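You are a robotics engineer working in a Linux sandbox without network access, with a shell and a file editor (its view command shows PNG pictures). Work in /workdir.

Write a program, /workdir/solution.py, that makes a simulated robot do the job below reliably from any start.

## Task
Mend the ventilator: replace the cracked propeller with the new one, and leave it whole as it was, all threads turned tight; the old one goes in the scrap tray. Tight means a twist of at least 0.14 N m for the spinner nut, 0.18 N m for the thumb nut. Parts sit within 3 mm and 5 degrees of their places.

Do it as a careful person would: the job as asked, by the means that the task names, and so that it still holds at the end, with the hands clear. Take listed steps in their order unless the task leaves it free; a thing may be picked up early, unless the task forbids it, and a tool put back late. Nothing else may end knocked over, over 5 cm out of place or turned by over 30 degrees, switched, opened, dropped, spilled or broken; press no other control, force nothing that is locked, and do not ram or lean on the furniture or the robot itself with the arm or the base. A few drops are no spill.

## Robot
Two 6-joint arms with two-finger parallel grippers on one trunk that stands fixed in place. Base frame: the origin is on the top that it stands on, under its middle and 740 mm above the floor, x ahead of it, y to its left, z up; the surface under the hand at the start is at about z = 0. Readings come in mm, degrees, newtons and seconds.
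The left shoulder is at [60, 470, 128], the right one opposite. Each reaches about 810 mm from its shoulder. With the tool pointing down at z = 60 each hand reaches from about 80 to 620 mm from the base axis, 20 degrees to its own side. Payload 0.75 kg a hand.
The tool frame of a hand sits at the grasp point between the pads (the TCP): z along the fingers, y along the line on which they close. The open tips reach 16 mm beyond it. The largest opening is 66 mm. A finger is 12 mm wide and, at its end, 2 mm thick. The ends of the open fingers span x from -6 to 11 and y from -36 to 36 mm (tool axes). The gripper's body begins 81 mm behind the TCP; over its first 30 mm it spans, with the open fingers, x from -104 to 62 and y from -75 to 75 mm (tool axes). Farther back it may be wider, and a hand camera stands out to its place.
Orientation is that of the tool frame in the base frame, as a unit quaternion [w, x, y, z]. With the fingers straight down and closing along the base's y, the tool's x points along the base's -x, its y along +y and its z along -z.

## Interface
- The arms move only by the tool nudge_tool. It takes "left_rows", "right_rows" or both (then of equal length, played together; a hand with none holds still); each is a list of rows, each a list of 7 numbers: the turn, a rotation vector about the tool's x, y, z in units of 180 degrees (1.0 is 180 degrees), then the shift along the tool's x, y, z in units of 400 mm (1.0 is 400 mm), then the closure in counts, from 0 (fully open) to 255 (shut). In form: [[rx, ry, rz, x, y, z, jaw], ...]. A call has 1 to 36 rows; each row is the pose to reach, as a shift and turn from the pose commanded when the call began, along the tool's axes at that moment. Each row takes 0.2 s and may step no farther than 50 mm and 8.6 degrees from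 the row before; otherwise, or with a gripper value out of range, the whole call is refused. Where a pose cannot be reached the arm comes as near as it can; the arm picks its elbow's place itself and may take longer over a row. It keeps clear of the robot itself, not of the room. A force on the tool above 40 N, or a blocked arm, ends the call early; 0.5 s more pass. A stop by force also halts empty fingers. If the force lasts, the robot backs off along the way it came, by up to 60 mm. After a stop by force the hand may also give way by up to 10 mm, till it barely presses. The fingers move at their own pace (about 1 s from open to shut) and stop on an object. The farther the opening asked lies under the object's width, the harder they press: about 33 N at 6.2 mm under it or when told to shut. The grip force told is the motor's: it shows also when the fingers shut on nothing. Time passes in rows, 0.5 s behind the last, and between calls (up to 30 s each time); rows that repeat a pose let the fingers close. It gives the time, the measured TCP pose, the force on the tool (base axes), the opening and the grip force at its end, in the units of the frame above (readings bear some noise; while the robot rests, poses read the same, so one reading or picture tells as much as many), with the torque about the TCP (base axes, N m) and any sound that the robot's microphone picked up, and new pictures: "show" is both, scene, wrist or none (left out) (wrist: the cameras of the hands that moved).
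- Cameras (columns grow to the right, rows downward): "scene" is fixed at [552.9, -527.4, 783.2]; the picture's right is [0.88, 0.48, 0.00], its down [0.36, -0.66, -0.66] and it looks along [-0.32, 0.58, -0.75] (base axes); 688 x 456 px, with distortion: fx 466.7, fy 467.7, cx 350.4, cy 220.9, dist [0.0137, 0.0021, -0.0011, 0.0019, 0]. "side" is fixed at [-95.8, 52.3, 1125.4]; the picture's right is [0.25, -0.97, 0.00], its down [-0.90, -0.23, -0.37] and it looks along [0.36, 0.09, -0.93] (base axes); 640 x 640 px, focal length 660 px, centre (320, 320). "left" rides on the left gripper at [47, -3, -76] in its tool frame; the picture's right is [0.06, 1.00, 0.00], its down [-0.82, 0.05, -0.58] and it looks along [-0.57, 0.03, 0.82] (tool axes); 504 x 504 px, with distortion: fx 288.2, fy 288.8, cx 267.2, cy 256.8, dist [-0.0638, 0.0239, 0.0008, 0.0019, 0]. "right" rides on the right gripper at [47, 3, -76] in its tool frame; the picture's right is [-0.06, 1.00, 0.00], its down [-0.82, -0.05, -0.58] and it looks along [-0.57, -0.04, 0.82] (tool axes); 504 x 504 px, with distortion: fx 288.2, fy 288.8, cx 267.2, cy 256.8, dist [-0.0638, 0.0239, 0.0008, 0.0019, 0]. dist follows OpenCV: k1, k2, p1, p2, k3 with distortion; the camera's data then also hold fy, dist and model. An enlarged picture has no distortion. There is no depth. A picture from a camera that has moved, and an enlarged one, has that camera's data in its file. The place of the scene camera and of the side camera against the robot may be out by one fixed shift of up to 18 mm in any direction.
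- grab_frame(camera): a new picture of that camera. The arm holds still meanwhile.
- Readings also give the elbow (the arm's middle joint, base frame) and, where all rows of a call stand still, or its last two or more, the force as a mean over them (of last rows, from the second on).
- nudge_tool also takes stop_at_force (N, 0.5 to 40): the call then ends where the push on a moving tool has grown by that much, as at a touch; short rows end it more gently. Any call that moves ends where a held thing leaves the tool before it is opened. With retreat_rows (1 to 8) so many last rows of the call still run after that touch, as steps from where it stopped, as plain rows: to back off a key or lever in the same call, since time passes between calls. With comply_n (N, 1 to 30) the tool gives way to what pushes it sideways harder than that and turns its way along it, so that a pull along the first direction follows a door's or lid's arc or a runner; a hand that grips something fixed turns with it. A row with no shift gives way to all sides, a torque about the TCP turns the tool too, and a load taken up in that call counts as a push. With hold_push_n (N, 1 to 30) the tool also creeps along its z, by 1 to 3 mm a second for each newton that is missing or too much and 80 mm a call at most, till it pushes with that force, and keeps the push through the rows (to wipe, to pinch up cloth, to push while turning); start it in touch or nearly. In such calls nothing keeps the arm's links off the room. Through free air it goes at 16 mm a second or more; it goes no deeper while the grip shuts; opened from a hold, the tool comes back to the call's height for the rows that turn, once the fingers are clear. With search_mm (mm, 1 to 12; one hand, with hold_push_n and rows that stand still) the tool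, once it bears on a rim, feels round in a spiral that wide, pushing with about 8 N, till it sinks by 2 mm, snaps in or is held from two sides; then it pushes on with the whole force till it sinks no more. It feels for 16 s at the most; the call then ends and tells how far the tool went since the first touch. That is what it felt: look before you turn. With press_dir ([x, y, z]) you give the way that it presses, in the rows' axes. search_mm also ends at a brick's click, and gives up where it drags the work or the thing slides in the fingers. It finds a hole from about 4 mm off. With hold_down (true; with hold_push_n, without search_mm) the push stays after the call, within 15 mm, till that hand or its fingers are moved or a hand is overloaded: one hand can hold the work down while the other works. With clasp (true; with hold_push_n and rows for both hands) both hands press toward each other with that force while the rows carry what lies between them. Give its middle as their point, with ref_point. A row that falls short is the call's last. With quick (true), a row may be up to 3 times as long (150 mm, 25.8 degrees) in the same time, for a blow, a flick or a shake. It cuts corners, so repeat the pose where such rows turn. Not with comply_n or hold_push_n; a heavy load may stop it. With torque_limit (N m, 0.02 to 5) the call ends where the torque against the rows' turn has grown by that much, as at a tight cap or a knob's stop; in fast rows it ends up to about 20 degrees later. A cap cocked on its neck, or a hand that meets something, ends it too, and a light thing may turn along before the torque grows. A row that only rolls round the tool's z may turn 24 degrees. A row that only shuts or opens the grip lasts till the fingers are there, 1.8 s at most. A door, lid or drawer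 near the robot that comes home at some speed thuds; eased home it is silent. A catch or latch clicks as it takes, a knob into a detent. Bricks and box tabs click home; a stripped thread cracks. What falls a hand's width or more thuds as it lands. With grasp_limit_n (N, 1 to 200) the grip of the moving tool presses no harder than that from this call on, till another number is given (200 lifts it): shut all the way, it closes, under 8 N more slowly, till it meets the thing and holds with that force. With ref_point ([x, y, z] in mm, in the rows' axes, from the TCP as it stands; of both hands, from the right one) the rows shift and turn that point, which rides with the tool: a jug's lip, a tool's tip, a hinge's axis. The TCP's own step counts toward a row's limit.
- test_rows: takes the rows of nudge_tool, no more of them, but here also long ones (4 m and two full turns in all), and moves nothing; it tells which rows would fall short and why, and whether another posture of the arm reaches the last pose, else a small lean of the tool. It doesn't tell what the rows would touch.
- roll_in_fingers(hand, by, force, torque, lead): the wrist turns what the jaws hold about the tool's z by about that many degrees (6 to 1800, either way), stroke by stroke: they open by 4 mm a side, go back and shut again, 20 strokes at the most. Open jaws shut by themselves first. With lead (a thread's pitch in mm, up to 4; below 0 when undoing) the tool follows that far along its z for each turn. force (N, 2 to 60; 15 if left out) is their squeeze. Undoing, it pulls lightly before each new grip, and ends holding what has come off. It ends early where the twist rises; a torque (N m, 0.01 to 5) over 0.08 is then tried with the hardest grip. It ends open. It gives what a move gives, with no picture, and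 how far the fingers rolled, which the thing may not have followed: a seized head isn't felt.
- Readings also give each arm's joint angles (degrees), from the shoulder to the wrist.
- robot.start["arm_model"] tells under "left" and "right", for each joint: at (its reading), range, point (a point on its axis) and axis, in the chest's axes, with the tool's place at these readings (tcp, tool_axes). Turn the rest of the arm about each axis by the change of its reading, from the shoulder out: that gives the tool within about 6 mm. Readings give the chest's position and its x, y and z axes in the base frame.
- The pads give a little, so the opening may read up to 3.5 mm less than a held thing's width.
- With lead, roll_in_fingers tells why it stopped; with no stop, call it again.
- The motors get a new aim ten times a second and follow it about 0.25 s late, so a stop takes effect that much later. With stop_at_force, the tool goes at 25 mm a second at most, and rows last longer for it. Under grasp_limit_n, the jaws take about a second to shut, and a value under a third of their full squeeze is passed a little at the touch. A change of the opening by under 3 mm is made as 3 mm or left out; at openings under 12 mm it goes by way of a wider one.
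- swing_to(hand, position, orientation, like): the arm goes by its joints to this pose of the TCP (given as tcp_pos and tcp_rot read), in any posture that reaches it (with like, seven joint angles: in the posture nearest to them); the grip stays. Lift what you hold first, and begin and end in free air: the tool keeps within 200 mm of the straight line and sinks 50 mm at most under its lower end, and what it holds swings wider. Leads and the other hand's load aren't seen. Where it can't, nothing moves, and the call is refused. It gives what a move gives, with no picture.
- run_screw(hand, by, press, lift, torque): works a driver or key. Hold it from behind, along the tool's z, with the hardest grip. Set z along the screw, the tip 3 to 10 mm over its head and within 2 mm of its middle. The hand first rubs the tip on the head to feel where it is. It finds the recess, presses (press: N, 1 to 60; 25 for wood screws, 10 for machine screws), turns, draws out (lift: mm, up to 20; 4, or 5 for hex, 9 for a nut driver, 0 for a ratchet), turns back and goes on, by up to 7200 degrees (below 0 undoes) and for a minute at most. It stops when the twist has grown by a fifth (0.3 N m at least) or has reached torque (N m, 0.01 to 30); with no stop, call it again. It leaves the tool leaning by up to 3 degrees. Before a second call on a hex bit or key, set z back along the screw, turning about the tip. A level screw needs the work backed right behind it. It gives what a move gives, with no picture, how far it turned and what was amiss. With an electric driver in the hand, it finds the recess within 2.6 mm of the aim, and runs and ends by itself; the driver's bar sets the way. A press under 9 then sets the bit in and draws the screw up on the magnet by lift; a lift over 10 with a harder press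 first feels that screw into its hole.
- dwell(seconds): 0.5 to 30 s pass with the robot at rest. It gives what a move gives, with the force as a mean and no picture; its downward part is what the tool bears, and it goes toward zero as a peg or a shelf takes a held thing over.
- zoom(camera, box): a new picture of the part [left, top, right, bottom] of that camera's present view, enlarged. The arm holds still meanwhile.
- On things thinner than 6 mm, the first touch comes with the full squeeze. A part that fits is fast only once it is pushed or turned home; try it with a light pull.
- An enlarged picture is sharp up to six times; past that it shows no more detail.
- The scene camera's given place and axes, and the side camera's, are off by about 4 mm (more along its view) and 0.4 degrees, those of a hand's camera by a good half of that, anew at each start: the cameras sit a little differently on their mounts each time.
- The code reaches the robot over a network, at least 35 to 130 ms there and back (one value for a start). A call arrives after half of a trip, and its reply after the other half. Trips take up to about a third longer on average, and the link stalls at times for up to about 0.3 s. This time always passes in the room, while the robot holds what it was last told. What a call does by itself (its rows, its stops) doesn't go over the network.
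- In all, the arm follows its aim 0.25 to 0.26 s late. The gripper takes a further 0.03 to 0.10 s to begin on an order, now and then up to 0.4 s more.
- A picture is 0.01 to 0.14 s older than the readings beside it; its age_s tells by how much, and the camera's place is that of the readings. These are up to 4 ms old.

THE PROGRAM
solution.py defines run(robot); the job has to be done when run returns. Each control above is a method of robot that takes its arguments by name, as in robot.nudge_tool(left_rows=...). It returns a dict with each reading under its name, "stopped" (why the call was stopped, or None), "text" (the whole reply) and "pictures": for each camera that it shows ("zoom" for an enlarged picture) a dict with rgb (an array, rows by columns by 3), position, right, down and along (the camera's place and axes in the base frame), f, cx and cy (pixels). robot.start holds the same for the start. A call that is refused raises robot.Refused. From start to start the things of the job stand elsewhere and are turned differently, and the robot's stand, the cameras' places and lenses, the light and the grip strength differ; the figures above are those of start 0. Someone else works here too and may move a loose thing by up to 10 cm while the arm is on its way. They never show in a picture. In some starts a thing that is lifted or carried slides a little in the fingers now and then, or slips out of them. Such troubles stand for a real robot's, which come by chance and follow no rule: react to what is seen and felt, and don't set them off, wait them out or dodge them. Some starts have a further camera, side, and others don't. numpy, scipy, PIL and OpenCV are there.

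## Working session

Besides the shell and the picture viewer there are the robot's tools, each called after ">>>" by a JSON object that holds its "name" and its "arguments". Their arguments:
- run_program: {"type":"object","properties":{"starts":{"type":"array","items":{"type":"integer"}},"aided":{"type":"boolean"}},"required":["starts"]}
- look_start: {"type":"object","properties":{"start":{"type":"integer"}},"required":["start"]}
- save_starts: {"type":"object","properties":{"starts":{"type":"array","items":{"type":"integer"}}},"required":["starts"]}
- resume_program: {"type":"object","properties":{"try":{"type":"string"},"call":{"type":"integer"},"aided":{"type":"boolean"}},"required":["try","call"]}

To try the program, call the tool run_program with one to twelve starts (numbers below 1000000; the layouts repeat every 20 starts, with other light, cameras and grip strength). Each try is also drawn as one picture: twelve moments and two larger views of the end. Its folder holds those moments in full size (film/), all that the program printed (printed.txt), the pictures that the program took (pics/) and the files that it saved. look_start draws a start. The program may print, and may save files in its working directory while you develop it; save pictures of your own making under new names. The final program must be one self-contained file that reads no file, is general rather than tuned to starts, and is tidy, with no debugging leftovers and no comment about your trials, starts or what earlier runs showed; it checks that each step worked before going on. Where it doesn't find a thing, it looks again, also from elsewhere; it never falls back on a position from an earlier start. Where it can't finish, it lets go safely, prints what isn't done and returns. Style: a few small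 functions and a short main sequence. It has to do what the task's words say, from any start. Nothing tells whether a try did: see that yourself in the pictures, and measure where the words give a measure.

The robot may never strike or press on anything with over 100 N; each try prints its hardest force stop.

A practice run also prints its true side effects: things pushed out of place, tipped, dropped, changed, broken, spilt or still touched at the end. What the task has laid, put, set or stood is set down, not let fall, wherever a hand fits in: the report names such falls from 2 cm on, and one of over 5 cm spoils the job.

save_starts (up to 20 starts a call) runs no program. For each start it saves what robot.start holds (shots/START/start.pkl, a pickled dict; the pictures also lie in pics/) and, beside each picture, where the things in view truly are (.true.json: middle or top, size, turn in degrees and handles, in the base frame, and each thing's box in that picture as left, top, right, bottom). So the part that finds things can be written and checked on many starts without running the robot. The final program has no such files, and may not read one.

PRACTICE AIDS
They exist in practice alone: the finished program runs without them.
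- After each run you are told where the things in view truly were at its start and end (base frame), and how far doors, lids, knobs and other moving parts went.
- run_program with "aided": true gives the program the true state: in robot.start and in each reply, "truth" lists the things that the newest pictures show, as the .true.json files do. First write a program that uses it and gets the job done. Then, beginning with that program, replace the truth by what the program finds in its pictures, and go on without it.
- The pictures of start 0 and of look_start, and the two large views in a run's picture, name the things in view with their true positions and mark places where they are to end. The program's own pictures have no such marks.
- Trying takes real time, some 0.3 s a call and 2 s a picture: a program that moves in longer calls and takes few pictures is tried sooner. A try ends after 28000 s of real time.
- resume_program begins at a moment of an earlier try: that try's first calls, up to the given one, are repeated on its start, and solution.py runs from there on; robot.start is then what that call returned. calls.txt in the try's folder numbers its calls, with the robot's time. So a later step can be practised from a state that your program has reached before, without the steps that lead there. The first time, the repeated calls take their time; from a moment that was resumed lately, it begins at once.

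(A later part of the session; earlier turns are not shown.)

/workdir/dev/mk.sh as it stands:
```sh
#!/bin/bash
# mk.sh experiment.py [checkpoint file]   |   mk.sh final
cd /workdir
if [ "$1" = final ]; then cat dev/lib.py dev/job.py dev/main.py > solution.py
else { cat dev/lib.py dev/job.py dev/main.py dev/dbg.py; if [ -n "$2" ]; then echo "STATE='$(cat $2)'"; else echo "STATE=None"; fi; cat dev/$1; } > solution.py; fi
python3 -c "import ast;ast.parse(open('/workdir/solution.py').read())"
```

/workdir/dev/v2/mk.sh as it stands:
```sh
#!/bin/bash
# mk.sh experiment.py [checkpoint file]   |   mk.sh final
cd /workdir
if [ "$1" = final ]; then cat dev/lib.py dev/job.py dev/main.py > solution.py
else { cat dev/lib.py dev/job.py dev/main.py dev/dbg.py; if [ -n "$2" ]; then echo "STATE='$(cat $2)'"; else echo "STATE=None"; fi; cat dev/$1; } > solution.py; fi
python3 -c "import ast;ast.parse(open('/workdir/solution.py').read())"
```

```bash
cd /workdir && cat dev/dbg.py dev/e17.py dev/e21.py dev/g.sh dev/stats.py
```

```text
import pickle, base64, zlib
np.set_printoptions(precision=2, suppress=True, linewidth=220)
import builtins
_OUT=open('dbg.txt','w')
def print(*a):
    builtins.print(*a,file=_OUT,flush=True)
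    if str(a[0]).startswith(('TROUBLE','GAVE','DONE')): builtins.print(*a)
LOG=[]; TAG=['']; CALLS=[0]; LAST=[None]
class Counted:
    def __init__(s,robot): s._r=robot
    def __getattr__(s,n):
        a=getattr(s._r,n)
        if n in ('start','Refused'): return a
        def f(**k):
            CALLS[0]+=1
            LAST[0]=a(**k); return LAST[0]
        return f
SEEN=set()
def freeze(o):
    if isinstance(o,Counted): return ('@robot',)
    if isinstance(o,Shape): return ('@shape',_names()[id(o)])
    if type(o).__name__ in ('Pose','Hand','Job','Part','Nut','Panel','Propeller'):
        if id(o) in SEEN: return ('@obj',type(o).__name__,id(o),None)
        SEEN.add(id(o)); return ('@obj',type(o).__name__,id(o),{k:freeze(v) for k,v in o.__dict__.items()})
    if isinstance(o,dict): return {k:freeze(v) for k,v in o.items() if k not in ('pictures','truth','arm_model')}
    if isinstance(o,list): return [freeze(v) for v in o]
    if isinstance(o,np.ndarray): return ('@arr',o.tolist())
    if isinstance(o,np.generic): return o.item()
    return o
def thaw(o,robot,seen):
    if isinstance(o,tuple) and o and o[0]=='@robot': return robot
    if isinstance(o,tuple) and o and o[0]=='@shape': return globals()[o[1]]
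    if isinstance(o,tuple) and o and o[0]=='@arr': return np.array(o[1])
    if isinstance(o,tuple) and o and o[0]=='@obj':
        if o[2] not in seen:
            x=seen[o[2]]=object.__new__(globals()[o[1]]); x.__dict__.update(thaw(o[3],robot,seen))
        return seen[o[2]]
    if isinstance(o,dict): return {k:thaw(v,robot,seen) for k,v in o.items()}
    if isinstance(o,list): return [thaw(v,robot,seen) for v in o]
    return o
def checkpoint(tag,state):
    SEEN.clear()
    open(f'ck_{tag}.txt','w').write(base64.b64encode(zlib.compress(pickle.dumps((CALLS[0],tag,freeze(state))))).decode())
    print('CHECKPOINT',tag,'call',CALLS[0])
def restore(robot):
    n,tag,s=pickle.loads(zlib.decompress(base64.b64decode(STATE))); CALLS[0]=n
    return tag,thaw(s,robot,{})
def record(hand,picture,view):
    LOG.append(dict(tag=TAG[0],pic=picture,hand=hand.name,q=hand.q,error=hand.error.copy(),w=hand.width,cam=(view.pose.p,view.pose.R),mount=(hand.mount.p,hand.mount.R),p=hand.pose.p,R=hand.pose.R))
def save(): pickle.dump(LOG,open('log.pkl','wb'))
def truth(r):
    t=r['truth']; t=t['things'] if isinstance(t,dict) else t
    return {x['name']:x for x in t if 'centre' in x}
def tshow(robot,*names,cam='scene'):
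    r=robot.grab_frame(camera=cam)
    if 'truth' not in r: return {}
    T=truth(r)
    for n in names:
        if n in T: print('   truth',n,T[n]['centre'],'yaw',T[n]['yaw'],'tilt',T[n]['tilt'],T[n]['foot_top_z'])
    return T
def show(h,tag=''):
    r=h.reply; P=h.pose
    print(f'{tag:10s} t={r["clock"]} p',P.p,'rot',turn_of(P.R@DOWN.T),'F',h.force,'M',np.array(r[h.name+'_moment']),'w',h.width,'g',r[h.name+'_grip_force'],'q6 %.1f'%h.q[5],'a-q',h.aim-h.q,r['stopped'] or '')
def extra(r):
    for l in r['text'].split('\n'):
        if not l.startswith(('left_','right_','chest','clock','left joints','right joints')): print('   >',l)
def snap(h,tag):
    TAG[0]=tag; v=h.look(); TAG[0]=''; return v
def other(robot,cam,tag,box=None):
    r=robot.zoom(camera=cam,box=box) if box else robot.grab_frame(camera=cam)
    LOG.append(dict(tag=tag,pic=r['pictures']['zoom' if box else cam])); return r

# ---- hooks
import time
def _hook(cls,name,before=None,after=None):
    f=getattr(cls,name)
    def g(self,*a,**k):
        if before: before(self,*a,**k)
        r=f(self,*a,**k)
        if after: after(self,r,*a,**k)
        return r
    setattr(cls,name,g)
TRUTH={}
def _look(h,view):
    pic=LAST[0]['pictures'][h.name]; record(h,pic,view); LOG[-1]['tag']=TAG[0]; view.idx=len(LOG)-1
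    if 'truth' in LAST[0]:
        T=truth(LAST[0]); TRUTH.clear(); TRUTH.update(T); LOG[-1]['truth']=T
    if h.load: LOG[-1]['held']=(h.load.name,h.held.p,h.held.R)
_hook(Hand,'look',after=_look)
def _names():
    return {id(v):k for k,v in globals().items() if isinstance(v,Shape)}
TN={'THUMB_NUT':'thumb nut','SPINNER':'spinner nut','PANEL':'louvre panel','NEW_PROPELLER':'propeller','OLD_PROPELLER':'cracked propeller','TRAY':'scrap tray'}
DEPTH=[0]
def _rep(kind):
    def after(v,r,shape,start,*a,**k):
        if kind=='find': DEPTH[0]-=1
        if DEPTH[0] or shape is FINGERS: return
        n=_names()[id(shape)]; t=TRUTH.get(TN.get(n))
        ts='' if not t else f" truth {t['centre'][:2]} foot {t['foot_top_z'][0]} tilt {t['tilt']} yaw {t['yaw']}"
        if LOG: LOG[-1].setdefault('fits',[]).append((n,(start.p,start.R),r and (r.p,r.R)))
        print(f'   {kind} #{getattr(v,"idx","?")} {n}',(f'{r.p} rot {turn_of(r.R)} moved {r.p-start.p} hits {r.hits} {r.share:.2f}' if r else 'NONE')+ts)
    return after
_hook(View,'fit',after=_rep('fit')); _hook(View,'find',before=lambda *a,**k:DEPTH.__setitem__(0,DEPTH[0]+1),after=_rep('find'))
def _mv(h,r,goal,*a,**k):
    P=h.pose; print(f"  {h.name[0]} move t={h.reply['clock']} c{CALLS[0]} to {goal.p} miss {P.p-goal.p} rot {turn_of(P.R@goal.R.T)} F {h.force} w {h.width}",'PRESS' if k.get('press') else '')
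_hook(Hand,'move',after=_mv)
_hook(Hand,'trim',after=lambda h,r,point,tip=(0,0,0),*a,**k:print(f"  {h.name[0]} trim c{CALLS[0]} miss {h.pose(tip)-point}"))
_hook(Hand,'roll',after=lambda h,r,d,**k:print(f"  {h.name[0]} roll {d:.0f} t={h.reply['clock']} q6 {h.q[5]:.1f} a-q {h.aim[5]-h.q[5]:.2f} Mz {h.twist} p {h.pose.p} F {h.force} w {h.width}",r or '') if h.load else None)
_hook(Hand,'close',after=lambda h,r,part:print(f"  {h.name[0]} close {part.name} w {h.width} g {h.reply[h.name+'_grip_force']} held {h.held.p}"))
_hook(Hand,'explain',after=lambda h,r,*a,**k:print(f"  {h.name[0]} error {h.error} rise {h.rise:.2f} fan {h.fan.p} {turn_of(h.fan.R)[2]:.2f}"))
def _snd(h,r,*a,**k):
    for l in r['text'].split('\n'):
        if 'sound' in l or 'heard' in l or l.startswith('stopped'): print('   >>',l)

_hook(Nut,'tighten',after=lambda n,r,idle:print('  TIGHTEN',n.name,r,'idle',idle,'turns',round(n.turns,2)))
def _rd(h,r,*a): h.reply=r; h.force=np.array(r[h.name+'_force'])
_hook(Hand,'read',after=_rd)
_hook(Part,'inspect',after=lambda p,r:print('  INSPECT',p.name,None if r is None else f'{r.p-p.seat.p} tilt {r.tilt:.1f} hits {r.hits} {r.share:.2f}'))
def _h0(p): p._h=p.hand.held; DEPTH[0]=1
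def _h1(p,r):
    DEPTH[0]=0; h=p.hand; a,b=h.pose@p._h,h.pose@h.held; t=TRUTH.get(TN[_names()[id(p.shape)]]); del p._h
    print(f'  HOLD #{len(LOG)-1}',p.name,'NONE' if (a.p==b.p).all() else f'moved {b.p-a.p} tilt {b.tilt:.1f} at {b.p}','' if not t else f"truth {t['centre'][:2]} foot {t['foot_top_z'][0]} tilt {t['tilt']}")
_hook(Part,'check_hold',before=_h0,after=_h1)
for _c in (Part,Nut): _hook(_c,'slide_on',after=lambda p,r,aim:print('  SLIDE_ON',p.name,r,p.hand.foot-p.seat.p))
_hook(Hand,'read',after=_snd)
_hook(Hand,'swing',after=lambda h,r,aim:print('   >> SWING t',r['clock'],'q',h.q,'aim-q',aim-h.q,r['stopped']))
_attempt=attempt
def run(robot):
    robot=Counted(robot)
    try:
        first,job=restore(robot) if STATE else ('0',Job(robot))
        if not STATE and not attempt(robot,job.survey,tries=2): print('GAVE UP survey'); return
        again=first.endswith('t'); first=int(first.split('_')[0])
        for i,(name,part,step) in list(enumerate(job.steps()))[first:]:
            TAG[0]=name; print('STEP',i,name)
            if not again: checkpoint(str(i),job)
            for k in range(7):
                try:
                    if k or again: again=False; part.recover()
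                    step(); break
                except (Trouble,robot.Refused) as e:
                    print('TROUBLE',e); checkpoint(f'{i}_{k}t',job)
                    r=other(robot,'scene','trouble')
                    if 'truth' in r: print('  TRUTH',{k:(t['centre'],t['tilt']) for k,t in truth(r).items()})
            else: print('GAVE UP'); return
        job.rest(job.left)
        print('DONE',job.left.reply['clock'])
    finally: save()
def run(robot):
    robot=Counted(robot); rng=np.random.default_rng(1)
    try:
        first,job=restore(robot)
        nut=job.thumb if first=='7' else job.spinner; h=job.left; pad=np.array([0,0,10.])
        def tool(c,R,back=0): return Pose(c-R@pad-back*R[:,2],R)
        V=np.array(truth(robot.grab_frame(camera='scene'))['propeller']['centre']); V=(V/10).round()*10
        def where():
            T=truth(robot.grab_frame(camera='side' if 0 else 'scene')).get(nut.name) or TRUTH.get(nut.name)
            return h.fan(raised(np.array(T['centre'])-V,T['centre'][2])),T
        spot=h.fan((-50,290,0))
        for k in range(9):
            h.open(); h.travel(h.lookout(spot,200)); snap(h,'far'); c,T=where(); print('STATE',k,c-spot,T['tilt'])
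            if k:
                for yaw,back in ((rng.uniform(-90,30),100),(rng.uniform(-90,30),30),(rng.uniform(-120,60),30)):
                    h.travel(tool(c,turn(yaw*UP)@DOWN,back)); snap(h,f'{k} {back}')
            c[2]=max(c[2],11); R=h.facing(c)
            h.travel(tool(c,R,50)); h.open(50); h.settle(tool(c,R),pad,1.5); h.jaw=255; h.play([h.aim]); h.move(h.pose.moved(30*UP),10); snap(h,'held')
            if h.width<10: continue
            h.travel(tool(spot+rng.uniform(40,70)*UP,h.facing(spot,-rng.uniform(15,35))@turn(rng.uniform(-150,150)*UP)),80); h.open(); robot.dwell(seconds=3)
    finally: save()
#!/bin/bash
# g.sh run [pattern]
grep -E "${2:-STEP|TROUBLE|INSPECT|HOLD|SLIDE_ON|TIGHTEN|>>|DONE|GAVE}" /workdir/runs/$1/dbg.txt | cut -c1-${3:-170}
import sys,re,glob,numpy as np
np.set_printoptions(precision=2,suppress=True,linewidth=200)
for d in sorted(glob.glob(f'/workdir/runs/{sys.argv[1]}_start*'),key=lambda s:int(s.split('start')[1])):
    T=open(d+'/dbg.txt').read().split('\n'); out=[d.split('_')[-1]]
    so=''.join(l.split()[1][0]+('+' if 'True' in l else '-') for l in T if 'SLIDE_ON' in l); out.append(so)
    for l in T:
        if 'TIGHTEN' in l: out.append(' '.join(l.split()[3:]).replace('idle ','i').replace('turns ','t'))
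        m=re.search(r'HOLD #(\d+) (\w+).* moved \[(.*?)\] tilt (\S+)',l)
        if m:
            v=np.array(m[3].split(),float)
            if np.linalg.norm(v)>2.7: out.append(f'#{m[1]}{m[2]}{v}')
        if 'HOLD' in l and 'NONE' in l: out.append('NONE'+l.split()[1]+l.split()[2])
        if 'INSPECT' in l and 'None' in l: out.append('noinsp:'+l.split()[1])
        if '>>' in l and 'torque grew' not in l: out.append(l[6:70])
    g=[float(l.split(' g ')[1].split()[0]) for l in T if ' close ' in l]
    out.append(f'grip {np.median(g):.0f}')
    print(' | '.join(out))
```

```bash
cd /workdir && dev/mk.sh e17.py && echo ok
```

```text
ok
```

>>> {"name": "run_program", "arguments": {"starts": [4,6,8,1,113,119], "aided": true}}

```text
start 4: the program ran to its end; ended at 763 s after 430 calls; force stops 0; side effects: none; picture: runs/041_start4/film.png
truly, at the start (base frame, mm): propeller middle [121.0, -186.0, 16.0], turned -105.0 degrees; louvre panel middle [207.0, 50.0, 105.0], turned -90.0 degrees; spinner nut middle [220.0, 50.0, 83.0], turned -90.0 degrees; thumb nut middle [113.0, 50.0, 100.0], turned -90.0 degrees; cracked propeller middle [221.0, 50.0, 54.0], turned -90.0 degrees; scrap tray top [320.0, -200.0, 4.0], turned -90.0 degrees; scrap tray middle [320.0, -200.0, 15.0], turned -90.0 degrees; fan leaflet middle [456.0, 418.0, 133.0], turned -106.0 degrees
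truly, at the end (base frame, mm): propeller middle [221.0, 49.0, 54.0], turned -110.0 degrees; louvre panel middle [207.0, 51.0, 105.0], turned -90.0 degrees; spinner nut middle [220.0, 50.0, 83.0], turned -26.0 degrees; thumb nut middle [113.0, 50.0, 100.0], turned -75.0 degrees; cracked propeller middle [321.0, -200.0, 20.0], turned -117.0 degrees; scrap tray top [320.0, -200.0, 4.0], turned -90.0 degrees; scrap tray middle [320.0, -200.0, 15.0], turned -90.0 degrees; fan leaflet middle [456.0, 418.0, 133.0], turned -106.0 degrees
DONE 763.1

start 6: the program ran to its end; ended at 794 s after 469 calls; force stops 0; side effects: none; picture: runs/041_start6/film.png
truly, at the start (base frame, mm): propeller middle [125.0, -180.0, 16.0], turned -140.0 degrees; louvre panel middle [257.0, 100.0, 105.0], turned -90.0 degrees; spinner nut middle [270.0, 100.0, 83.0], turned -90.0 degrees; thumb nut middle [163.0, 100.0, 100.0], turned -90.0 degrees; cracked propeller middle [271.0, 100.0, 54.0], turned -90.0 degrees; scrap tray top [370.0, -150.0, 4.0], turned -90.0 degrees; scrap tray middle [370.0, -150.0, 15.0], turned -90.0 degrees; fan leaflet middle [439.0, 457.0, 133.0], turned -77.0 degrees
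truly, at the end (base frame, mm): propeller middle [271.0, 99.0, 54.0], turned -147.0 degrees; louvre panel middle [257.0, 101.0, 105.0], turned -90.0 degrees; spinner nut middle [270.0, 100.0, 83.0], turned -50.0 degrees; thumb nut middle [163.0, 100.0, 100.0], turned -114.0 degrees; cracked propeller middle [371.0, -147.0, 20.0], turned -115.0 degrees; scrap tray top [370.0, -150.0, 4.0], turned -90.0 degrees; fan leaflet middle [439.0, 457.0, 133.0], turned -77.0 degrees; scrap tray middle [370.0, -150.0, 15.0], turned -90.0 degrees
DONE 793.7

start 8: the program ran to its end; ended at 763 s after 428 calls; force stops 0; side effects: none; picture: runs/041_start8/film.png
truly, at the start (base frame, mm): propeller middle [207.0, -90.0, 16.0], turned 56.0 degrees; louvre panel middle [407.0, 50.0, 105.0], turned -90.0 degrees; spinner nut middle [420.0, 50.0, 83.0], turned -90.0 degrees; thumb nut middle [313.0, 50.0, 100.0], turned -90.0 degrees; cracked propeller middle [421.0, 50.0, 54.0], turned -90.0 degrees; scrap tray top [520.0, -200.0, 4.0], turned -90.0 degrees; scrap tray middle [520.0, -200.0, 15.0], turned -90.0 degrees
truly, at the end (base frame, mm): propeller middle [419.0, 51.0, 54.0], turned 43.0 degrees; louvre panel middle [407.0, 51.0, 105.0], turned -90.0 degrees; spinner nut middle [420.0, 50.0, 83.0], turned -87.0 degrees; thumb nut middle [313.0, 50.0, 100.0], turned -92.0 degrees; cracked propeller middle [521.0, -200.0, 20.0], turned -114.0 degrees; scrap tray top [520.0, -200.0, 4.0], turned -90.0 degrees; scrap tray middle [520.0, -200.0, 15.0], turned -90.0 degrees
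DONE 762.7

start 1: the program ran to its end; ended at 777 s after 444 calls; force stops 0; side effects: none; picture: runs/041_start1/film.png
truly, at the start (base frame, mm): propeller middle [175.0, -70.0, 16.0], turned 162.0 degrees; louvre panel middle [407.0, 100.0, 105.0], turned -90.0 degrees; spinner nut middle [420.0, 100.0, 83.0], turned -90.0 degrees; thumb nut middle [313.0, 100.0, 100.0], turned -90.0 degrees; cracked propeller middle [421.0, 100.0, 54.0], turned -90.0 degrees; scrap tray top [520.0, -150.0, 4.0], turned -90.0 degrees; scrap tray middle [520.0, -150.0, 15.0], turned -90.0 degrees
truly, at the end (base frame, mm): propeller middle [419.0, 99.0, 54.0], turned 144.0 degrees; louvre panel middle [407.0, 101.0, 105.0], turned -90.0 degrees; spinner nut middle [420.0, 100.0, 83.0], turned -68.0 degrees; thumb nut middle [313.0, 100.0, 100.0], turned -108.0 degrees; cracked propeller middle [519.0, -143.0, 20.0], turned -111.0 degrees; scrap tray top [520.0, -150.0, 4.0], turned -90.0 degrees; scrap tray middle [520.0, -150.0, 15.0], turned -90.0 degrees
DONE 776.7

start 113: the program ran to its end; ended at 805 s after 472 calls; force stops 0; side effects: none; picture: runs/041_start113/film.png
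truly, at the start (base frame, mm): propeller middle [156.0, -215.0, 16.0], turned 114.0 degrees; louvre panel middle [307.0, 0.0, 105.0], turned -90.0 degrees; spinner nut middle [320.0, 0.0, 83.0], turned -90.0 degrees; thumb nut middle [213.0, 0.0, 100.0], turned -90.0 degrees; cracked propeller middle [321.0, 0.0, 54.0], turned -90.0 degrees; scrap tray top [420.0, -250.0, 4.0], turned -90.0 degrees; scrap tray middle [420.0, -250.0, 15.0], turned -90.0 degrees; fan leaflet middle [562.0, 349.0, 133.0], turned -93.0 degrees
truly, at the end (base frame, mm): propeller middle [319.0, 1.0, 54.0], turned 99.0 degrees; louvre panel middle [307.0, 1.0, 105.0], turned -90.0 degrees; spinner nut middle [320.0, 0.0, 83.0], turned -73.0 degrees; thumb nut middle [213.0, 0.0, 100.0], turned -96.0 degrees; cracked propeller middle [421.0, -249.0, 20.0], turned -119.0 degrees; scrap tray top [420.0, -250.0, 4.0], turned -90.0 degrees; scrap tray middle [420.0, -250.0, 15.0], turned -90.0 degrees; fan leaflet middle [562.0, 349.0, 133.0], turned -93.0 degrees
TROUBLE the new propeller slipped out of the fingers
TROUBLE the fingers closed to 36.0 mm, not on the spinner nut
DONE 805.2

start 119: the program ran to its end; ended at 756 s after 428 calls; force stops 0; side effects: none; picture: runs/041_start119/film.png
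truly, at the start (base frame, mm): propeller middle [73.0, -250.0, 16.0], turned 146.0 degrees; louvre panel middle [257.0, 0.0, 105.0], turned -90.0 degrees; spinner nut middle [270.0, 0.0, 83.0], turned -90.0 degrees; thumb nut middle [163.0, 0.0, 100.0], turned -90.0 degrees; cracked propeller middle [271.0, 0.0, 54.0], turned -90.0 degrees; scrap tray top [370.0, -250.0, 4.0], turned -90.0 degrees; scrap tray middle [370.0, -250.0, 15.0], turned -90.0 degrees; fan leaflet middle [478.0, 345.0, 133.0], turned -78.0 degrees
truly, at the end (base frame, mm): propeller middle [268.0, 0.0, 54.0], turned 125.0 degrees; louvre panel middle [257.0, 0.0, 105.0], turned -90.0 degrees; spinner nut middle [270.0, 0.0, 83.0], turned -67.0 degrees; thumb nut middle [163.0, 0.0, 100.0], turned -93.0 degrees; cracked propeller middle [372.0, -250.0, 20.0], turned -120.0 degrees; scrap tray top [370.0, -250.0, 4.0], turned -90.0 degrees; scrap tray middle [370.0, -250.0, 15.0], turned -90.0 degrees; fan leaflet middle [478.0, 345.0, 133.0], turned -78.0 degrees
DONE 756.4
```

```bash
cd /workdir && python3 dev/stats.py 041; grep -n -B25 -A25 "TROUBLE" runs/041_start113/dbg.txt | cut -c1-220
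```

```text
start1 | n+s+l+t+ | NONE#24cracked | #31new[1.83 1.28 1.72] | True i0.04 t0.02 | True i0.04 t-0.14 | grip 33
start4 | n+s+l+t+ | #18louvre[ 4.26  0.13 -0.31] | True i0.02 t0.02 | True i0.02 t-0.14 | grip 33
start6 | n-n+s+l+t+ | True i0.04 t0.02 | False i0.04 t-0.1 | True i0.04 t-0.1 | grip 33
start8 | n+s+l+t+ | True i0.05 t-0.0 | NONE#43louvre | True i0.045 t-0.12 | grip 33
start113 | n+s+l+t+ | stopped in row 7 (right hand): the held thing left the tool; the | noinsp:new | #37new[ 0.13  0.72 -6.48] | True i0.05 t-0.04 | #51louvre[ 0.27  0.32 -6.29] | True i0.0 t-0.11 | grip 33
start119 | n+s+l+t+ | NONE#18louvre | True i0.02 t0.03 | True i0.02 t-0.11 | grip 33
147-  HOLD #23 cracked propeller moved [-0.23 -0.33  0.2 ] tilt 1.1 at [323.02  -6.8   86.08] truth [321.0, -1.0] foot 84.0 tilt 1
148-  r move t=327.0 c180 to [324.7   -3.72 167.36] miss [-0.8  -0.31  6.6 ] rot [ 0.2  -0.13 -0.04] F [ -6.8 -11.2  -4.5] w 36.2 
149-  r move t=330.6 c181 to [ 421.03 -253.97  167.36] miss [-0.48  0.06 -4.81] rot [ 0.34  0.7  -0.2 ] F [-0.4  0.  -1.9] w 36.2 
150-  r move t=332.8 c182 to [ 421.03 -253.97   78.36] miss [ 0.46 -0.39  4.55] rot [ 0.59 -0.36 -0.05] F [4.1 2.6 0.3] w 36.2 
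151-  HOLD #24 cracked propeller moved [0.14 0.   0.14] tilt 0.8 at [ 419.48 -255.37   43.66] truth [420.0, -250.0] foot 41.0 tilt 0
152-  r move t=336.1 c184 to [ 420.97 -253.93   39.22] miss [1.84 0.89 5.71] rot [ 0.11 -0.44  0.04] F [ 1.4 -0.7 11.2] w 36.2 PRESS
153-  r move t=339.8 c187 to [ 422.93 -252.84   80.25] miss [-1.04 -0.11 -2.65] rot [-0.28  0.32 -0.36] F [ 1.7  0.8 -0.7] w 52.2 
154-  r move t=342.9 c189 to [ 421.89 -252.85  160.  ] miss [ 0.05  0.07 -0.73] rot [-0.07 -0.12  0.06] F [3.6 1.3 0.4] w 66.0 
155-  r move t=345.1 c190 to [ 392.89 -270.8   230.  ] miss [-1.18  0.29  0.16] rot [ 0.13 -0.02  0.24] F [1.1 1.4 0. ] w 66.0 
156-   find #25 TRAY [ 419.77 -254.8     0.64] rot [ 0.36 -0.05 -0.72] moved [1.13 0.59 0.64] hits 108 0.94 truth [420.0, -250.0] foot 0.0 tilt 0 yaw -90.0
157-  r move t=347.5 c192 to [ 395.03 -269.82  200.  ] miss [-0.51 -0.91  3.23] rot [ 0.28 -0.22  0.11] F [-5.2 -2.4 -2.6] w 66.0 
158-   find #26 OLD_PROPELLER [ 419.63 -253.35    5.9 ] rot [  0.27   0.19 -18.2 ] moved [-1.15  1.08  1.9 ] hits 221 0.94 truth [421.0, -249.0] foot 4.0 tilt 0 yaw -119.0
159-STEP 4 fit the new propeller
160-CHECKPOINT 4 call 193
161-  r move t=352.1 c195 to [ 159.68 -198.17  200.  ] miss [ 0.76 -0.5   0.78] rot [ 0.01 -0.81 -0.  ] F [0.9 1.1 0.2] w 66.0 
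162-   find #27 NEW_PROPELLER [ 157.71 -218.8    -1.07] rot [-0.16 -0.13 -1.23] moved [-12.29 -48.8   -1.07] hits 221 1.00 truth [156.0, -215.0] foot 0.0 tilt 0 yaw 114.0
163-  r move t=354.3 c197 to [ 157.9  -218.06  160.  ] miss [0.53 0.15 0.18] rot [ 0.09 -0.34  0.26] F [0.7 2.3 0.2] w 66.0 
164-  r move t=356.2 c198 to [ 157.9  -218.06  107.5 ] miss [ 0.44 -0.65  0.28] rot [ 0.04 -0.2  -0.04] F [ 0.6  0.9 -1.2] w 66.0 
165-   find #28 NEW_PROPELLER [ 159.06 -219.44   -0.58] rot [-0.24 -0.12 70.74] moved [ 1.35 -0.64  0.49] hits 198 0.90 truth [156.0, -215.0] foot 0.0 tilt 0 yaw 114.0
166-  r move t=358.3 c200 to [ 159.72 -217.42   68.01] miss [ 1.24  0.3  -0.5 ] rot [-0.18 -0.07 -0.05] F [ 0.2  1.  -0.7] w 66.0 
167-   find #29 NEW_PROPELLER [ 158.75 -219.2    -0.46] rot [ -0.2    0.06 142.73] moved [-0.31  0.24  0.13] hits 171 0.86 truth [156.0, -215.0] foot 0.0 tilt 0 yaw 114.0
168-  r move t=361.8 c203 to [ 159.83 -216.22   38.16] miss [ 0.6  -0.27  0.61] rot [ 0.08 -0.08 -0.19] F [ 0.4  1.3 -0.1] w 53.0 
169-  r trim c205 miss [ 0.33 -0.06  0.75]
170-  r close new propeller w 36.5 g 33.2 held [ 4.14  0.93 39.37]
171-   >> stopped in row 7 (right hand): the held thing left the tool; the commanded pose is now the measured one
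172:TROUBLE the new propeller slipped out of the fingers
173-CHECKPOINT 4_0t call 207
174-  TRUTH {'propeller': ([145.0, -214.0, 16.0], 0), 'louvre panel': ([44.0, 205.0, 20.0], 0), 'spinner nut': ([310.0, 204.0, 13.0], 0), 'thumb nut': ([225.0, 177.0, 10.0], 0), 'cracked propeller': ([421.0, -249.0, 20.0
175-  r move t=371.7 c211 to [ 158.71 -217.49  119.25] miss [-2.59  0.08 -0.59] rot [ 0.01  0.67 -0.09] F [ 1.2  1.6 -0.2] w 57.0 
176-  r move t=374.5 c213 to [ 156.21 -217.39  160.  ] miss [-0.66  1.23  0.37] rot [ 0.02  0.19 -0.07] F [1.5 3.5 1.2] w 66.0 
177-  r move t=378.1 c214 to [324.69  -3.94 160.  ] miss [ 0.21  0.37 -4.05] rot [-0.42  0.35  0.13] F [3.8 6.8 3.1] w 66.0 
178-  r move t=379.8 c215 to [324.69  -3.94 112.05] miss [-0.77 -0.55 -9.08] rot [-0.79  0.68  0.11] F [ 0.6 -0.4 -1. ] w 66.0 
179-   find #31 NEW_PROPELLER NONE truth [145.0, -214.0] foot 0.0 tilt 0 yaw 109.0
180-  r move t=382.0 c217 to [324.26  -4.69 137.04] miss [ 0.42 -0.26 -3.96] rot [-0.61  0.24  0.04] F [ 0.2  2.  -1.4] w 66.0 
181-   find #32 NEW_PROPELLER NONE truth [145.0, -214.0] foot 0.0 tilt 0 yaw 109.0
182-  INSPECT new propeller None
183-  r move t=385.0 c220 to [324.68  -4.95 160.  ] miss [-0.79  0.65  3.22] rot [0.41 0.01 0.05] F [-3.7 -4.7 -2.5] w 66.0 
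184-  r move t=389.0 c221 to [ 147.64 -247.89  200.  ] miss [-0.59  0.1   4.69] rot [ 1.81 -0.68 -0.12] F [-1.8  0.7  1. ] w 66.0 
185-   find #33 NEW_PROPELLER [ 147.17 -216.94   -1.11] rot [   0.16   -0.05 -150.05] moved [-11.47   3.04  -1.11] hits 233 1.00 truth [145.0, -214.0] foot 0.0 tilt 0 yaw 109.0
186-  r move t=391.3 c223 to [ 147.34 -216.27  160.  ] miss [-0.23 -0.87  0.45] rot [ 0.14 -0.03  0.05] F [1.7 3.8 1.6] w 66.0 
187-  r move t=393.3 c224 to [ 147.34 -216.27  107.47] miss [-0.01 -0.63  0.31] rot [ 0.2  -0.02 -0.12] F [ 0.4 -1.6 -1.6] w 66.0 
188-   find #34 NEW_PROPELLER [ 147.3  -217.96   -0.59] rot [   0.08   -0.16 -150.2 ] moved [ 0.13 -1.02  0.51] hits 198 0.90 truth [145.0, -214.0] foot 0.0 tilt 0 yaw 109.0
189-  r move t=395.3 c226 to [ 147.94 -215.92   68.  ] miss [ 0.8  -0.21  0.24] rot [ 0.19 -0.31  0.32] F [-0.1 -0.1 -1.6] w 66.0 
190-   find #35 NEW_PROPELLER [ 147.93 -218.22   -0.34] rot [   0.28   -0.18 -150.12] moved [ 0.63 -0.27  0.26] hits 168 0.86 truth [145.0, -214.0] foot 0.0 tilt 0 yaw 109.0
191-  r move t=399.0 c229 to [ 148.85 -215.21   38.28] miss [-1.06 -0.93 -0.51] rot [-0.27  0.28 -0.23] F [ 0.7  1.6 -0.7] w 53.0 
192-  r trim c230 miss [-0.33 -0.42 -0.25]
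193-  r close new propeller w 35.5 g 32.8 held [ 4.68 -0.6  38.32]
194-  r move t=403.3 c232 to [ 148.62 -214.95   68.13] miss [-0.29 -0.05  0.46] rot [ 0.15 -0.07 -0.07] F [ 0.7  0.1 -0.6] w 35.5 
195-  HOLD #36 new propeller moved [-0.24  0.26  0.18] tilt 0.3 at [ 147.44 -217.91   30.3 ] truth [145.0, -213.0] foot 30.0 tilt 0
196-  r move t=405.7 c234 to [ 148.33 -215.    166.28] miss [-0.51 -0.88  1.23] rot [ 0.2  -0.08  0.33] F [-1.1 -1.3 -2.5] w 35.5 
197-  r move t=409.5 c235 to [325.33  -2.77 166.28] miss [ 0.22  0.57 -5.17] rot [-0.58  0.58  0.03] F [-3.5 -5.8 -4. ] w 35.2 
--
234-  l trim c281 miss [ 0.13 -0.33 -1.6 ]
235-  l move t=482.7 c283 to [308.4   -8.95  94.49] miss [-0.29  0.39  3.34] rot [ 0.04 -0.01 -0.03] F [  6.6 -14.1   2.4] w 30.0 PRESS
236-  SLIDE_ON spinner nut True [-0.28  0.41  6.84]
237-  l move t=484.9 c285 to [308.11  -8.55  96.82] miss [ 0.1  -0.28  0.97] rot [-0.14 -0.07  0.  ] F [  4.2 -10.3   6.8] w 30.0 PRESS
238-  l roll 224 t=487.4 q6 -164.2 a-q -0.80 Mz 0.06 p [308.6   -8.53  96.59] F [ 1.3 -5.8  0.2] w 29.8 
239-  l trim c290 miss [ 0.62  0.76 -0.62]
240-  l close spinner nut w 29.5 g 32.5 held [ 0.47 -0.23 19.95]
241-  l roll 329 t=498.6 q6 -164.1 a-q -0.90 Mz 0.05 p [308.02  -8.4   95.44] F [  5.3 -10.4   2.9] w 29.2 
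242-  l trim c295 miss [ 0.29  0.31 -0.07]
243-  l close spinner nut w 30.8 g 33.3 held [ 0.01  0.03 20.46]
244-  l roll 330 t=508.4 q6 -164.3 a-q -0.70 Mz 0.03 p [308.12  -8.58  94.69] F [ 3.5 -9.3 -0.1] w 30.5 
245-  l trim c300 miss [ 0.12  0.37 -0.56]
246-  l close spinner nut w 30.5 g 33.0 held [ 0.47  0.02 20.05]
247-  l roll 330 t=519.1 q6 -164.3 a-q -0.70 Mz 0.05 p [307.9   -8.24  93.49] F [-0.2 -0.3  0.3] w 30.5 
248-  l trim c306 miss [-0.15 -0.48  0.52]
249-  l close spinner nut w 29.8 g 32.8 held [-0.51  0.13 21.1 ]
250-  l roll 329 t=530.4 q6 -164.0 a-q -1.00 Mz 0.04 p [308.71  -9.23  93.8 ] F [ 4.8 -8.7 -0.7] w 29.8 
251-  l trim c311 miss [ 0.83 -0.    1.14]
252-  l close spinner nut w 30.0 g 33.1 held [-0.26 -0.13 21.83]
253-  l roll 330 t=540.6 q6 -163.9 a-q -1.10 Mz 0.01 p [308.43  -8.93  93.5 ] F [ 0.5  0.8 -1.6] w 29.8 
254-  l trim c316 miss [0.99 0.04 1.54]
255-  l close spinner nut w 30.8 g 33.0 held [-0.58  0.18 21.55]
256-   >> stopped in row 34 (left hand): the torque grew by the amount asked; the commanded pose is now the measured one
257-  l roll 330 t=556.6 q6 -136.6 a-q 0.00 Mz -0.21 p [309.04  -8.55  92.45] F [-1.6  1.5 -0.4] w 30.8 stopped in row 34 (left hand): the torque grew by the amount asked; the commanded pose is now the measured one
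258-  l trim c327 miss [ -0.34   3.   -13.65]
259:TROUBLE the fingers closed to 36.0 mm, not on the spinner nut
260-CHECKPOINT 5_0t call 328
261-  TRUTH {'propeller': ([319.0, 1.0, 54.0], 0), 'louvre panel': ([44.0, 205.0, 20.0], 0), 'spinner nut': ([320.0, 0.0, 83.0], 0), 'thumb nut': ([225.0, 177.0, 10.0], 0), 'cracked propeller': ([421.0, -249.0, 20.0], 0)
262-  l move t=572.1 c332 to [306.89  -6.12 126.98] miss [-0.23  0.69  1.74] rot [-0.2  -0.2   0.65] F [ 5.7 -9.9  3.9] w 50.0 
263-  l move t=574.8 c334 to [306.66  -5.41 160.  ] miss [-1.15  1.66  2.15] rot [0.12 0.08 0.34] F [-1.2  3.2 -2.7] w 66.0 
264-  l move t=578.4 c335 to [308.07  -8.86 160.  ] miss [-0.8   0.74  3.67] rot [-0.21  0.07  0.43] F [-2.6  5.2 -2.8] w 66.0 
265-  l move t=580.2 c336 to [308.07  -8.86 125.5 ] miss [-0.52  1.08 -0.94] rot [0.25 0.2  0.27] F [-3.   5.9 -3.9] w 66.0 
266-   fit #45 SPINNER [308.06  -8.75  69.6 ] rot [-0.   -0.   -1.07] moved [-0.01  0.11 -0.4 ] hits 60 0.91 truth [320.0, 0.0] foot 70.0 tilt 0 yaw -61.0
267-   fit #45 SPINNER [308.06  -8.75  69.6 ] rot [-0.   -0.   -1.07] moved [-0.01  0.11 -3.4 ] hits 60 0.91 truth [320.0, 0.0] foot 70.0 tilt 0 yaw -61.0
268-   fit #45 SPINNER [308.06  -8.75  69.61] rot [-0.   -0.   -1.07] moved [-0.01  0.11 -6.39] hits 59 0.89 truth [320.0, 0.0] foot 70.0 tilt 0 yaw -61.0
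269-  INSPECT spinner nut [-0.01  0.11 -0.4 ] tilt 0.0 hits 60 0.91
270-  l move t=582.1 c338 to [308.07  -8.86 125.5 ] miss [ 0.76 -0.98  0.73] rot [-0.36 -0.12 -0.02] F [ 5.4 -9.5  3.2] w 66.0 
271-  l move t=585.6 c340 to [308.07  -8.86  90.5 ] miss [-0.1   0.78  2.14] rot [-0.1   0.01  0.1 ] F [ 1.  -0.4  1. ] w 45.0 
272-  l move t=587.2 c341 to [308.07  -8.86  90.5 ] miss [ 0.62 -0.75 -0.36] rot [-0.1   0.01 -0.11] F [ 3.4 -6.9  1. ] w 45.0 
273-  l trim c342 miss [ 0.41  0.4  -1.67]
274-  l close spinner nut w 29.5 g 32.7 held [ 0.39 -0.43 18.82]
275-  l move t=591.7 c345 to [308.5   -8.53  87.81] miss [-0.12 -0.05  1.02] rot [-0.03 -0.01  0.09] F [ 2.5 -5.4  6.9] w 29.5 PRESS
276-   >> stopped in row 3 (left hand): the torque grew by the amount asked; the commanded pose is now the measured one
277-  l roll 224 t=592.7 q6 55.4 a-q 0.00 Mz -0.26 p [308.5   -8.52  88.82] F [0.1 2.  0.5] w 29.0 stopped in row 3 (left hand): the torque grew by the amount asked; the commanded pose is now the measured one
278-  l roll 3 t=593.4 q6 54.8 a-q -2.40 Mz 0.33 p [308.49  -8.49  88.72] F [ 2.5 -5.7  4.3] w 29.0 
279-  l roll 3 t=594.2 q6 52.1 a-q -2.70 Mz 0.27 p [308.48  -8.51  88.74] F [ 4.3 -7.7  6.7] w 29.0 
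280-  TIGHTEN spinner nut True idle 0.05 turns -0.04
281-  l move t=597.9 c351 to [308.5   -8.29 123.64] miss [ 0.35  0.54 -2.71] rot [ 0.35 -0.04  0.48] F [ 4.7 -9.5  2.4] w 45.0 
282-  l move t=600.7 c353 to [308.07  -8.86 125.5 ] miss [0.36 0.42 0.43] rot [-0.02 -0.06  0.38] F [-1.   2.2 -2.2] w 66.0 
283-   fit #46 SPINNER [308.07  -8.77  69.64] rot [-0.   -0.   -1.07] moved [-0.    0.1  -0.36] hits 56 0.88 truth [320.0, 0.0] foot 70.0 tilt 0 yaw -73.0
284-   fit #46 SPINNER [308.07  -8.77  69.64] rot [-0.   -0.   -1.07] moved [-0.    0.1  -3.36] hits 56 0.88 truth [320.0, 0.0] foot 70.0 tilt 0 yaw -73.0
```

```bash
cd /workdir && ls runs/041_start113; sed -n 314,332p runs/041_start113/calls.txt | cut -c1-300; grep -n "STEP 5" -A 24 runs/041_start113/dbg.txt | cut -c1-200; grep -h "trim" runs/041_*/dbg.txt | awk '{gsub(/[\[\]]/," "); if (($7>2.5||$7<-2.5)) print}' | head -40
```

```text
calls.txt
ck_0.txt
ck_1.txt
ck_2.txt
ck_3.txt
ck_4.txt
ck_4_0t.txt
ck_5.txt
ck_5_0t.txt
ck_6.txt
ck_7.txt
dbg.txt
film
film.png
log.pkl
pics
printed.txt
solution.py
314 541.4 s nudge_tool
315 542.4 s nudge_tool
316 545.9 s nudge_tool
317 546.9 s nudge_tool
318 556.6 s nudge_tool
319 557.3 s nudge_tool
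320 558.3 s nudge_tool
321 560.0 s nudge_tool
322 561.2 s nudge_tool
323 562.4 s nudge_tool
324 563.5 s nudge_tool
325 564.7 s nudge_tool
326 565.9 s nudge_tool
327 567.0 s nudge_tool
328 568.0 s nudge_tool
329 568.0 s grab_frame
330 568.8 s nudge_tool
331 569.8 s nudge_tool
332 572.1 s nudge_tool
213:STEP 5 screw the spinner nut on
214-CHECKPOINT 5 call 253
215-  l move t=441.0 c255 to [282.05 217.98 200.  ] miss [ 1.3   1.16 -1.93] rot [-0.21  0.2   0.19] F [-2.3  2.2 -2.6] w 66.0 
216-   find #39 SPINNER [302.39 195.36  -0.  ] rot [   0.     -0.   -136.29] moved [ 0.51 -0.1  -0.  ] hits 69 1.00 truth [310.0, 204.0] foot 0.0 tilt 0 yaw -55.0
217-  l move t=445.7 c257 to [302.39 195.36 160.  ] miss [ 0.86 -0.15  0.54] rot [-0.05  0.18  0.  ] F [0.1 0.4 0.1] w 66.0 
218-  l move t=447.6 c258 to [302.39 195.36  90.5 ] miss [ 0.93 -1.71  0.47] rot [-0.25 -0.04 -0.13] F [ 0.1 -0.8  0.2] w 66.0 
219-   find #40 SPINNER [302.32 195.43   0.  ] rot [   0.     -0.   -136.29] moved [-0.07  0.07  0.  ] hits 78 0.99 truth [310.0, 204.0] foot 0.0 tilt 0 yaw -55.0
220-  l move t=450.1 c260 to [302.32 195.43  50.5 ] miss [ 0.35 -0.36  0.42] rot [ 0.   -0.04  0.27] F [-0.3 -0.4 -0.1] w 66.0 
221-   find #41 SPINNER [302.38 195.47   0.  ] rot [   0.     -0.   -136.29] moved [0.05 0.04 0.  ] hits 60 0.97 truth [310.0, 204.0] foot 0.0 tilt 0 yaw -55.0
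222-  l move t=454.1 c263 to [302.38 195.47  20.5 ] miss [-0.14 -0.72  0.54] rot [-0.13 -0.04  0.1 ] F [-0.3  1.   0.4] w 45.0 
223-  l trim c269 miss [-0.33 -0.49  0.83]
224-  l close spinner nut w 30.5 g 32.7 held [-0.35  0.66 21.41]
225-  l move t=464.2 c271 to [302.44 195.13  51.42] miss [ 0.49 -0.76 -5.27] rot [ 0.47  0.45 -0.1 ] F [ 4.  -3.3 -0.7] w 30.5 
226-  HOLD #42 spinner nut moved [-0.37 -0.42  0.22] tilt 0.6 at [302.32 194.47  24.95] truth [311.0, 203.0] foot 25.0 tilt 1
227-  l move t=466.8 c273 to [302.93 194.37 149.2 ] miss [ 0.76  0.32 -2.53] rot [0.27 0.11 0.17] F [ 4.1 -3.4  0.8] w 30.5 
228-  l move t=470.0 c274 to [308.5   -8.79 149.2 ] miss [1.42 0.54 0.62] rot [ 0.15 -0.05  0.38] F [-0.8  2.  -0.3] w 30.2 
229-  l move t=471.6 c275 to [308.5   -8.79 125.2 ] miss [ 0.07 -0.96 -1.68] rot [ 0.29  0.03 -0.11] F [ 0.3 -2.7  0.8] w 30.2 
230-  HOLD #43 spinner nut moved [0.11 0.15 0.21] tilt 0.3 at [308.24  -9.56 102.53] truth [320.0, -1.0] foot 103.0 tilt 1
231-  l move t=473.6 c277 to [308.4   -8.95 108.99] miss [ 0.19 -0.6  -2.79] rot [ 0.25 -0.   -0.02] F [ 1.7 -1.5 -1.5] w 30.2 
232-  l move t=475.1 c278 to [308.4   -8.95 108.99] miss [-0.92 -0.3  -4.09] rot [0.26 0.34 0.02] F [-1.7  2.1 -1.6] w 30.2 
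233-  l move t=476.9 c279 to [308.4   -8.95 108.99] miss [ 0.99 -0.24 -2.81] rot [ 0.22 -0.15  0.03] F [ 2.2 -4.7 -0.3] w 30.2 
234-  l trim c281 miss [ 0.13 -0.33 -1.6 ]
235-  l move t=482.7 c283 to [308.4   -8.95  94.49] miss [-0.29  0.39  3.34] rot [ 0.04 -0.01 -0.03] F [  6.6 -14.1   2.4] w 30.0 PRESS
236-  SLIDE_ON spinner nut True [-0.28  0.41  6.84]
237-  l move t=484.9 c285 to [308.11  -8.55  96.82] miss [ 0.1  -0.28  0.97] rot [-0.14 -0.07  0.  ] F [  4.2 -10.3   6.8] w 30.0 PRESS
  l trim c266 miss   0.08 -0.05 -4.45 
  l trim c288 miss  -0.63  0.69 -2.96 
  l trim c407 miss   0.66 -0.51  3.4  
  l trim c419 miss   0.49 -0.6   2.64 
  r trim c242 miss  -0.26 -0.23 -4.78 
  l trim c327 miss   -0.34   3.   -13.65 
  l trim c375 miss   0.35  0.1  -3.43 
  r trim c228 miss  -0.09  0.01  5.38 
  r trim c227 miss  -0.1   0.08 -2.75 
  l trim c323 miss  -0.13 -0.01  2.85 
  r trim c175 miss   0.06 -0.16 -3.12 
  r trim c221 miss   0.08 -0.28 -7.27 
  l trim c430 miss  -0.35  1.05 -4.31 
  l trim c339 miss   0.07  0.1  -3.91 
```

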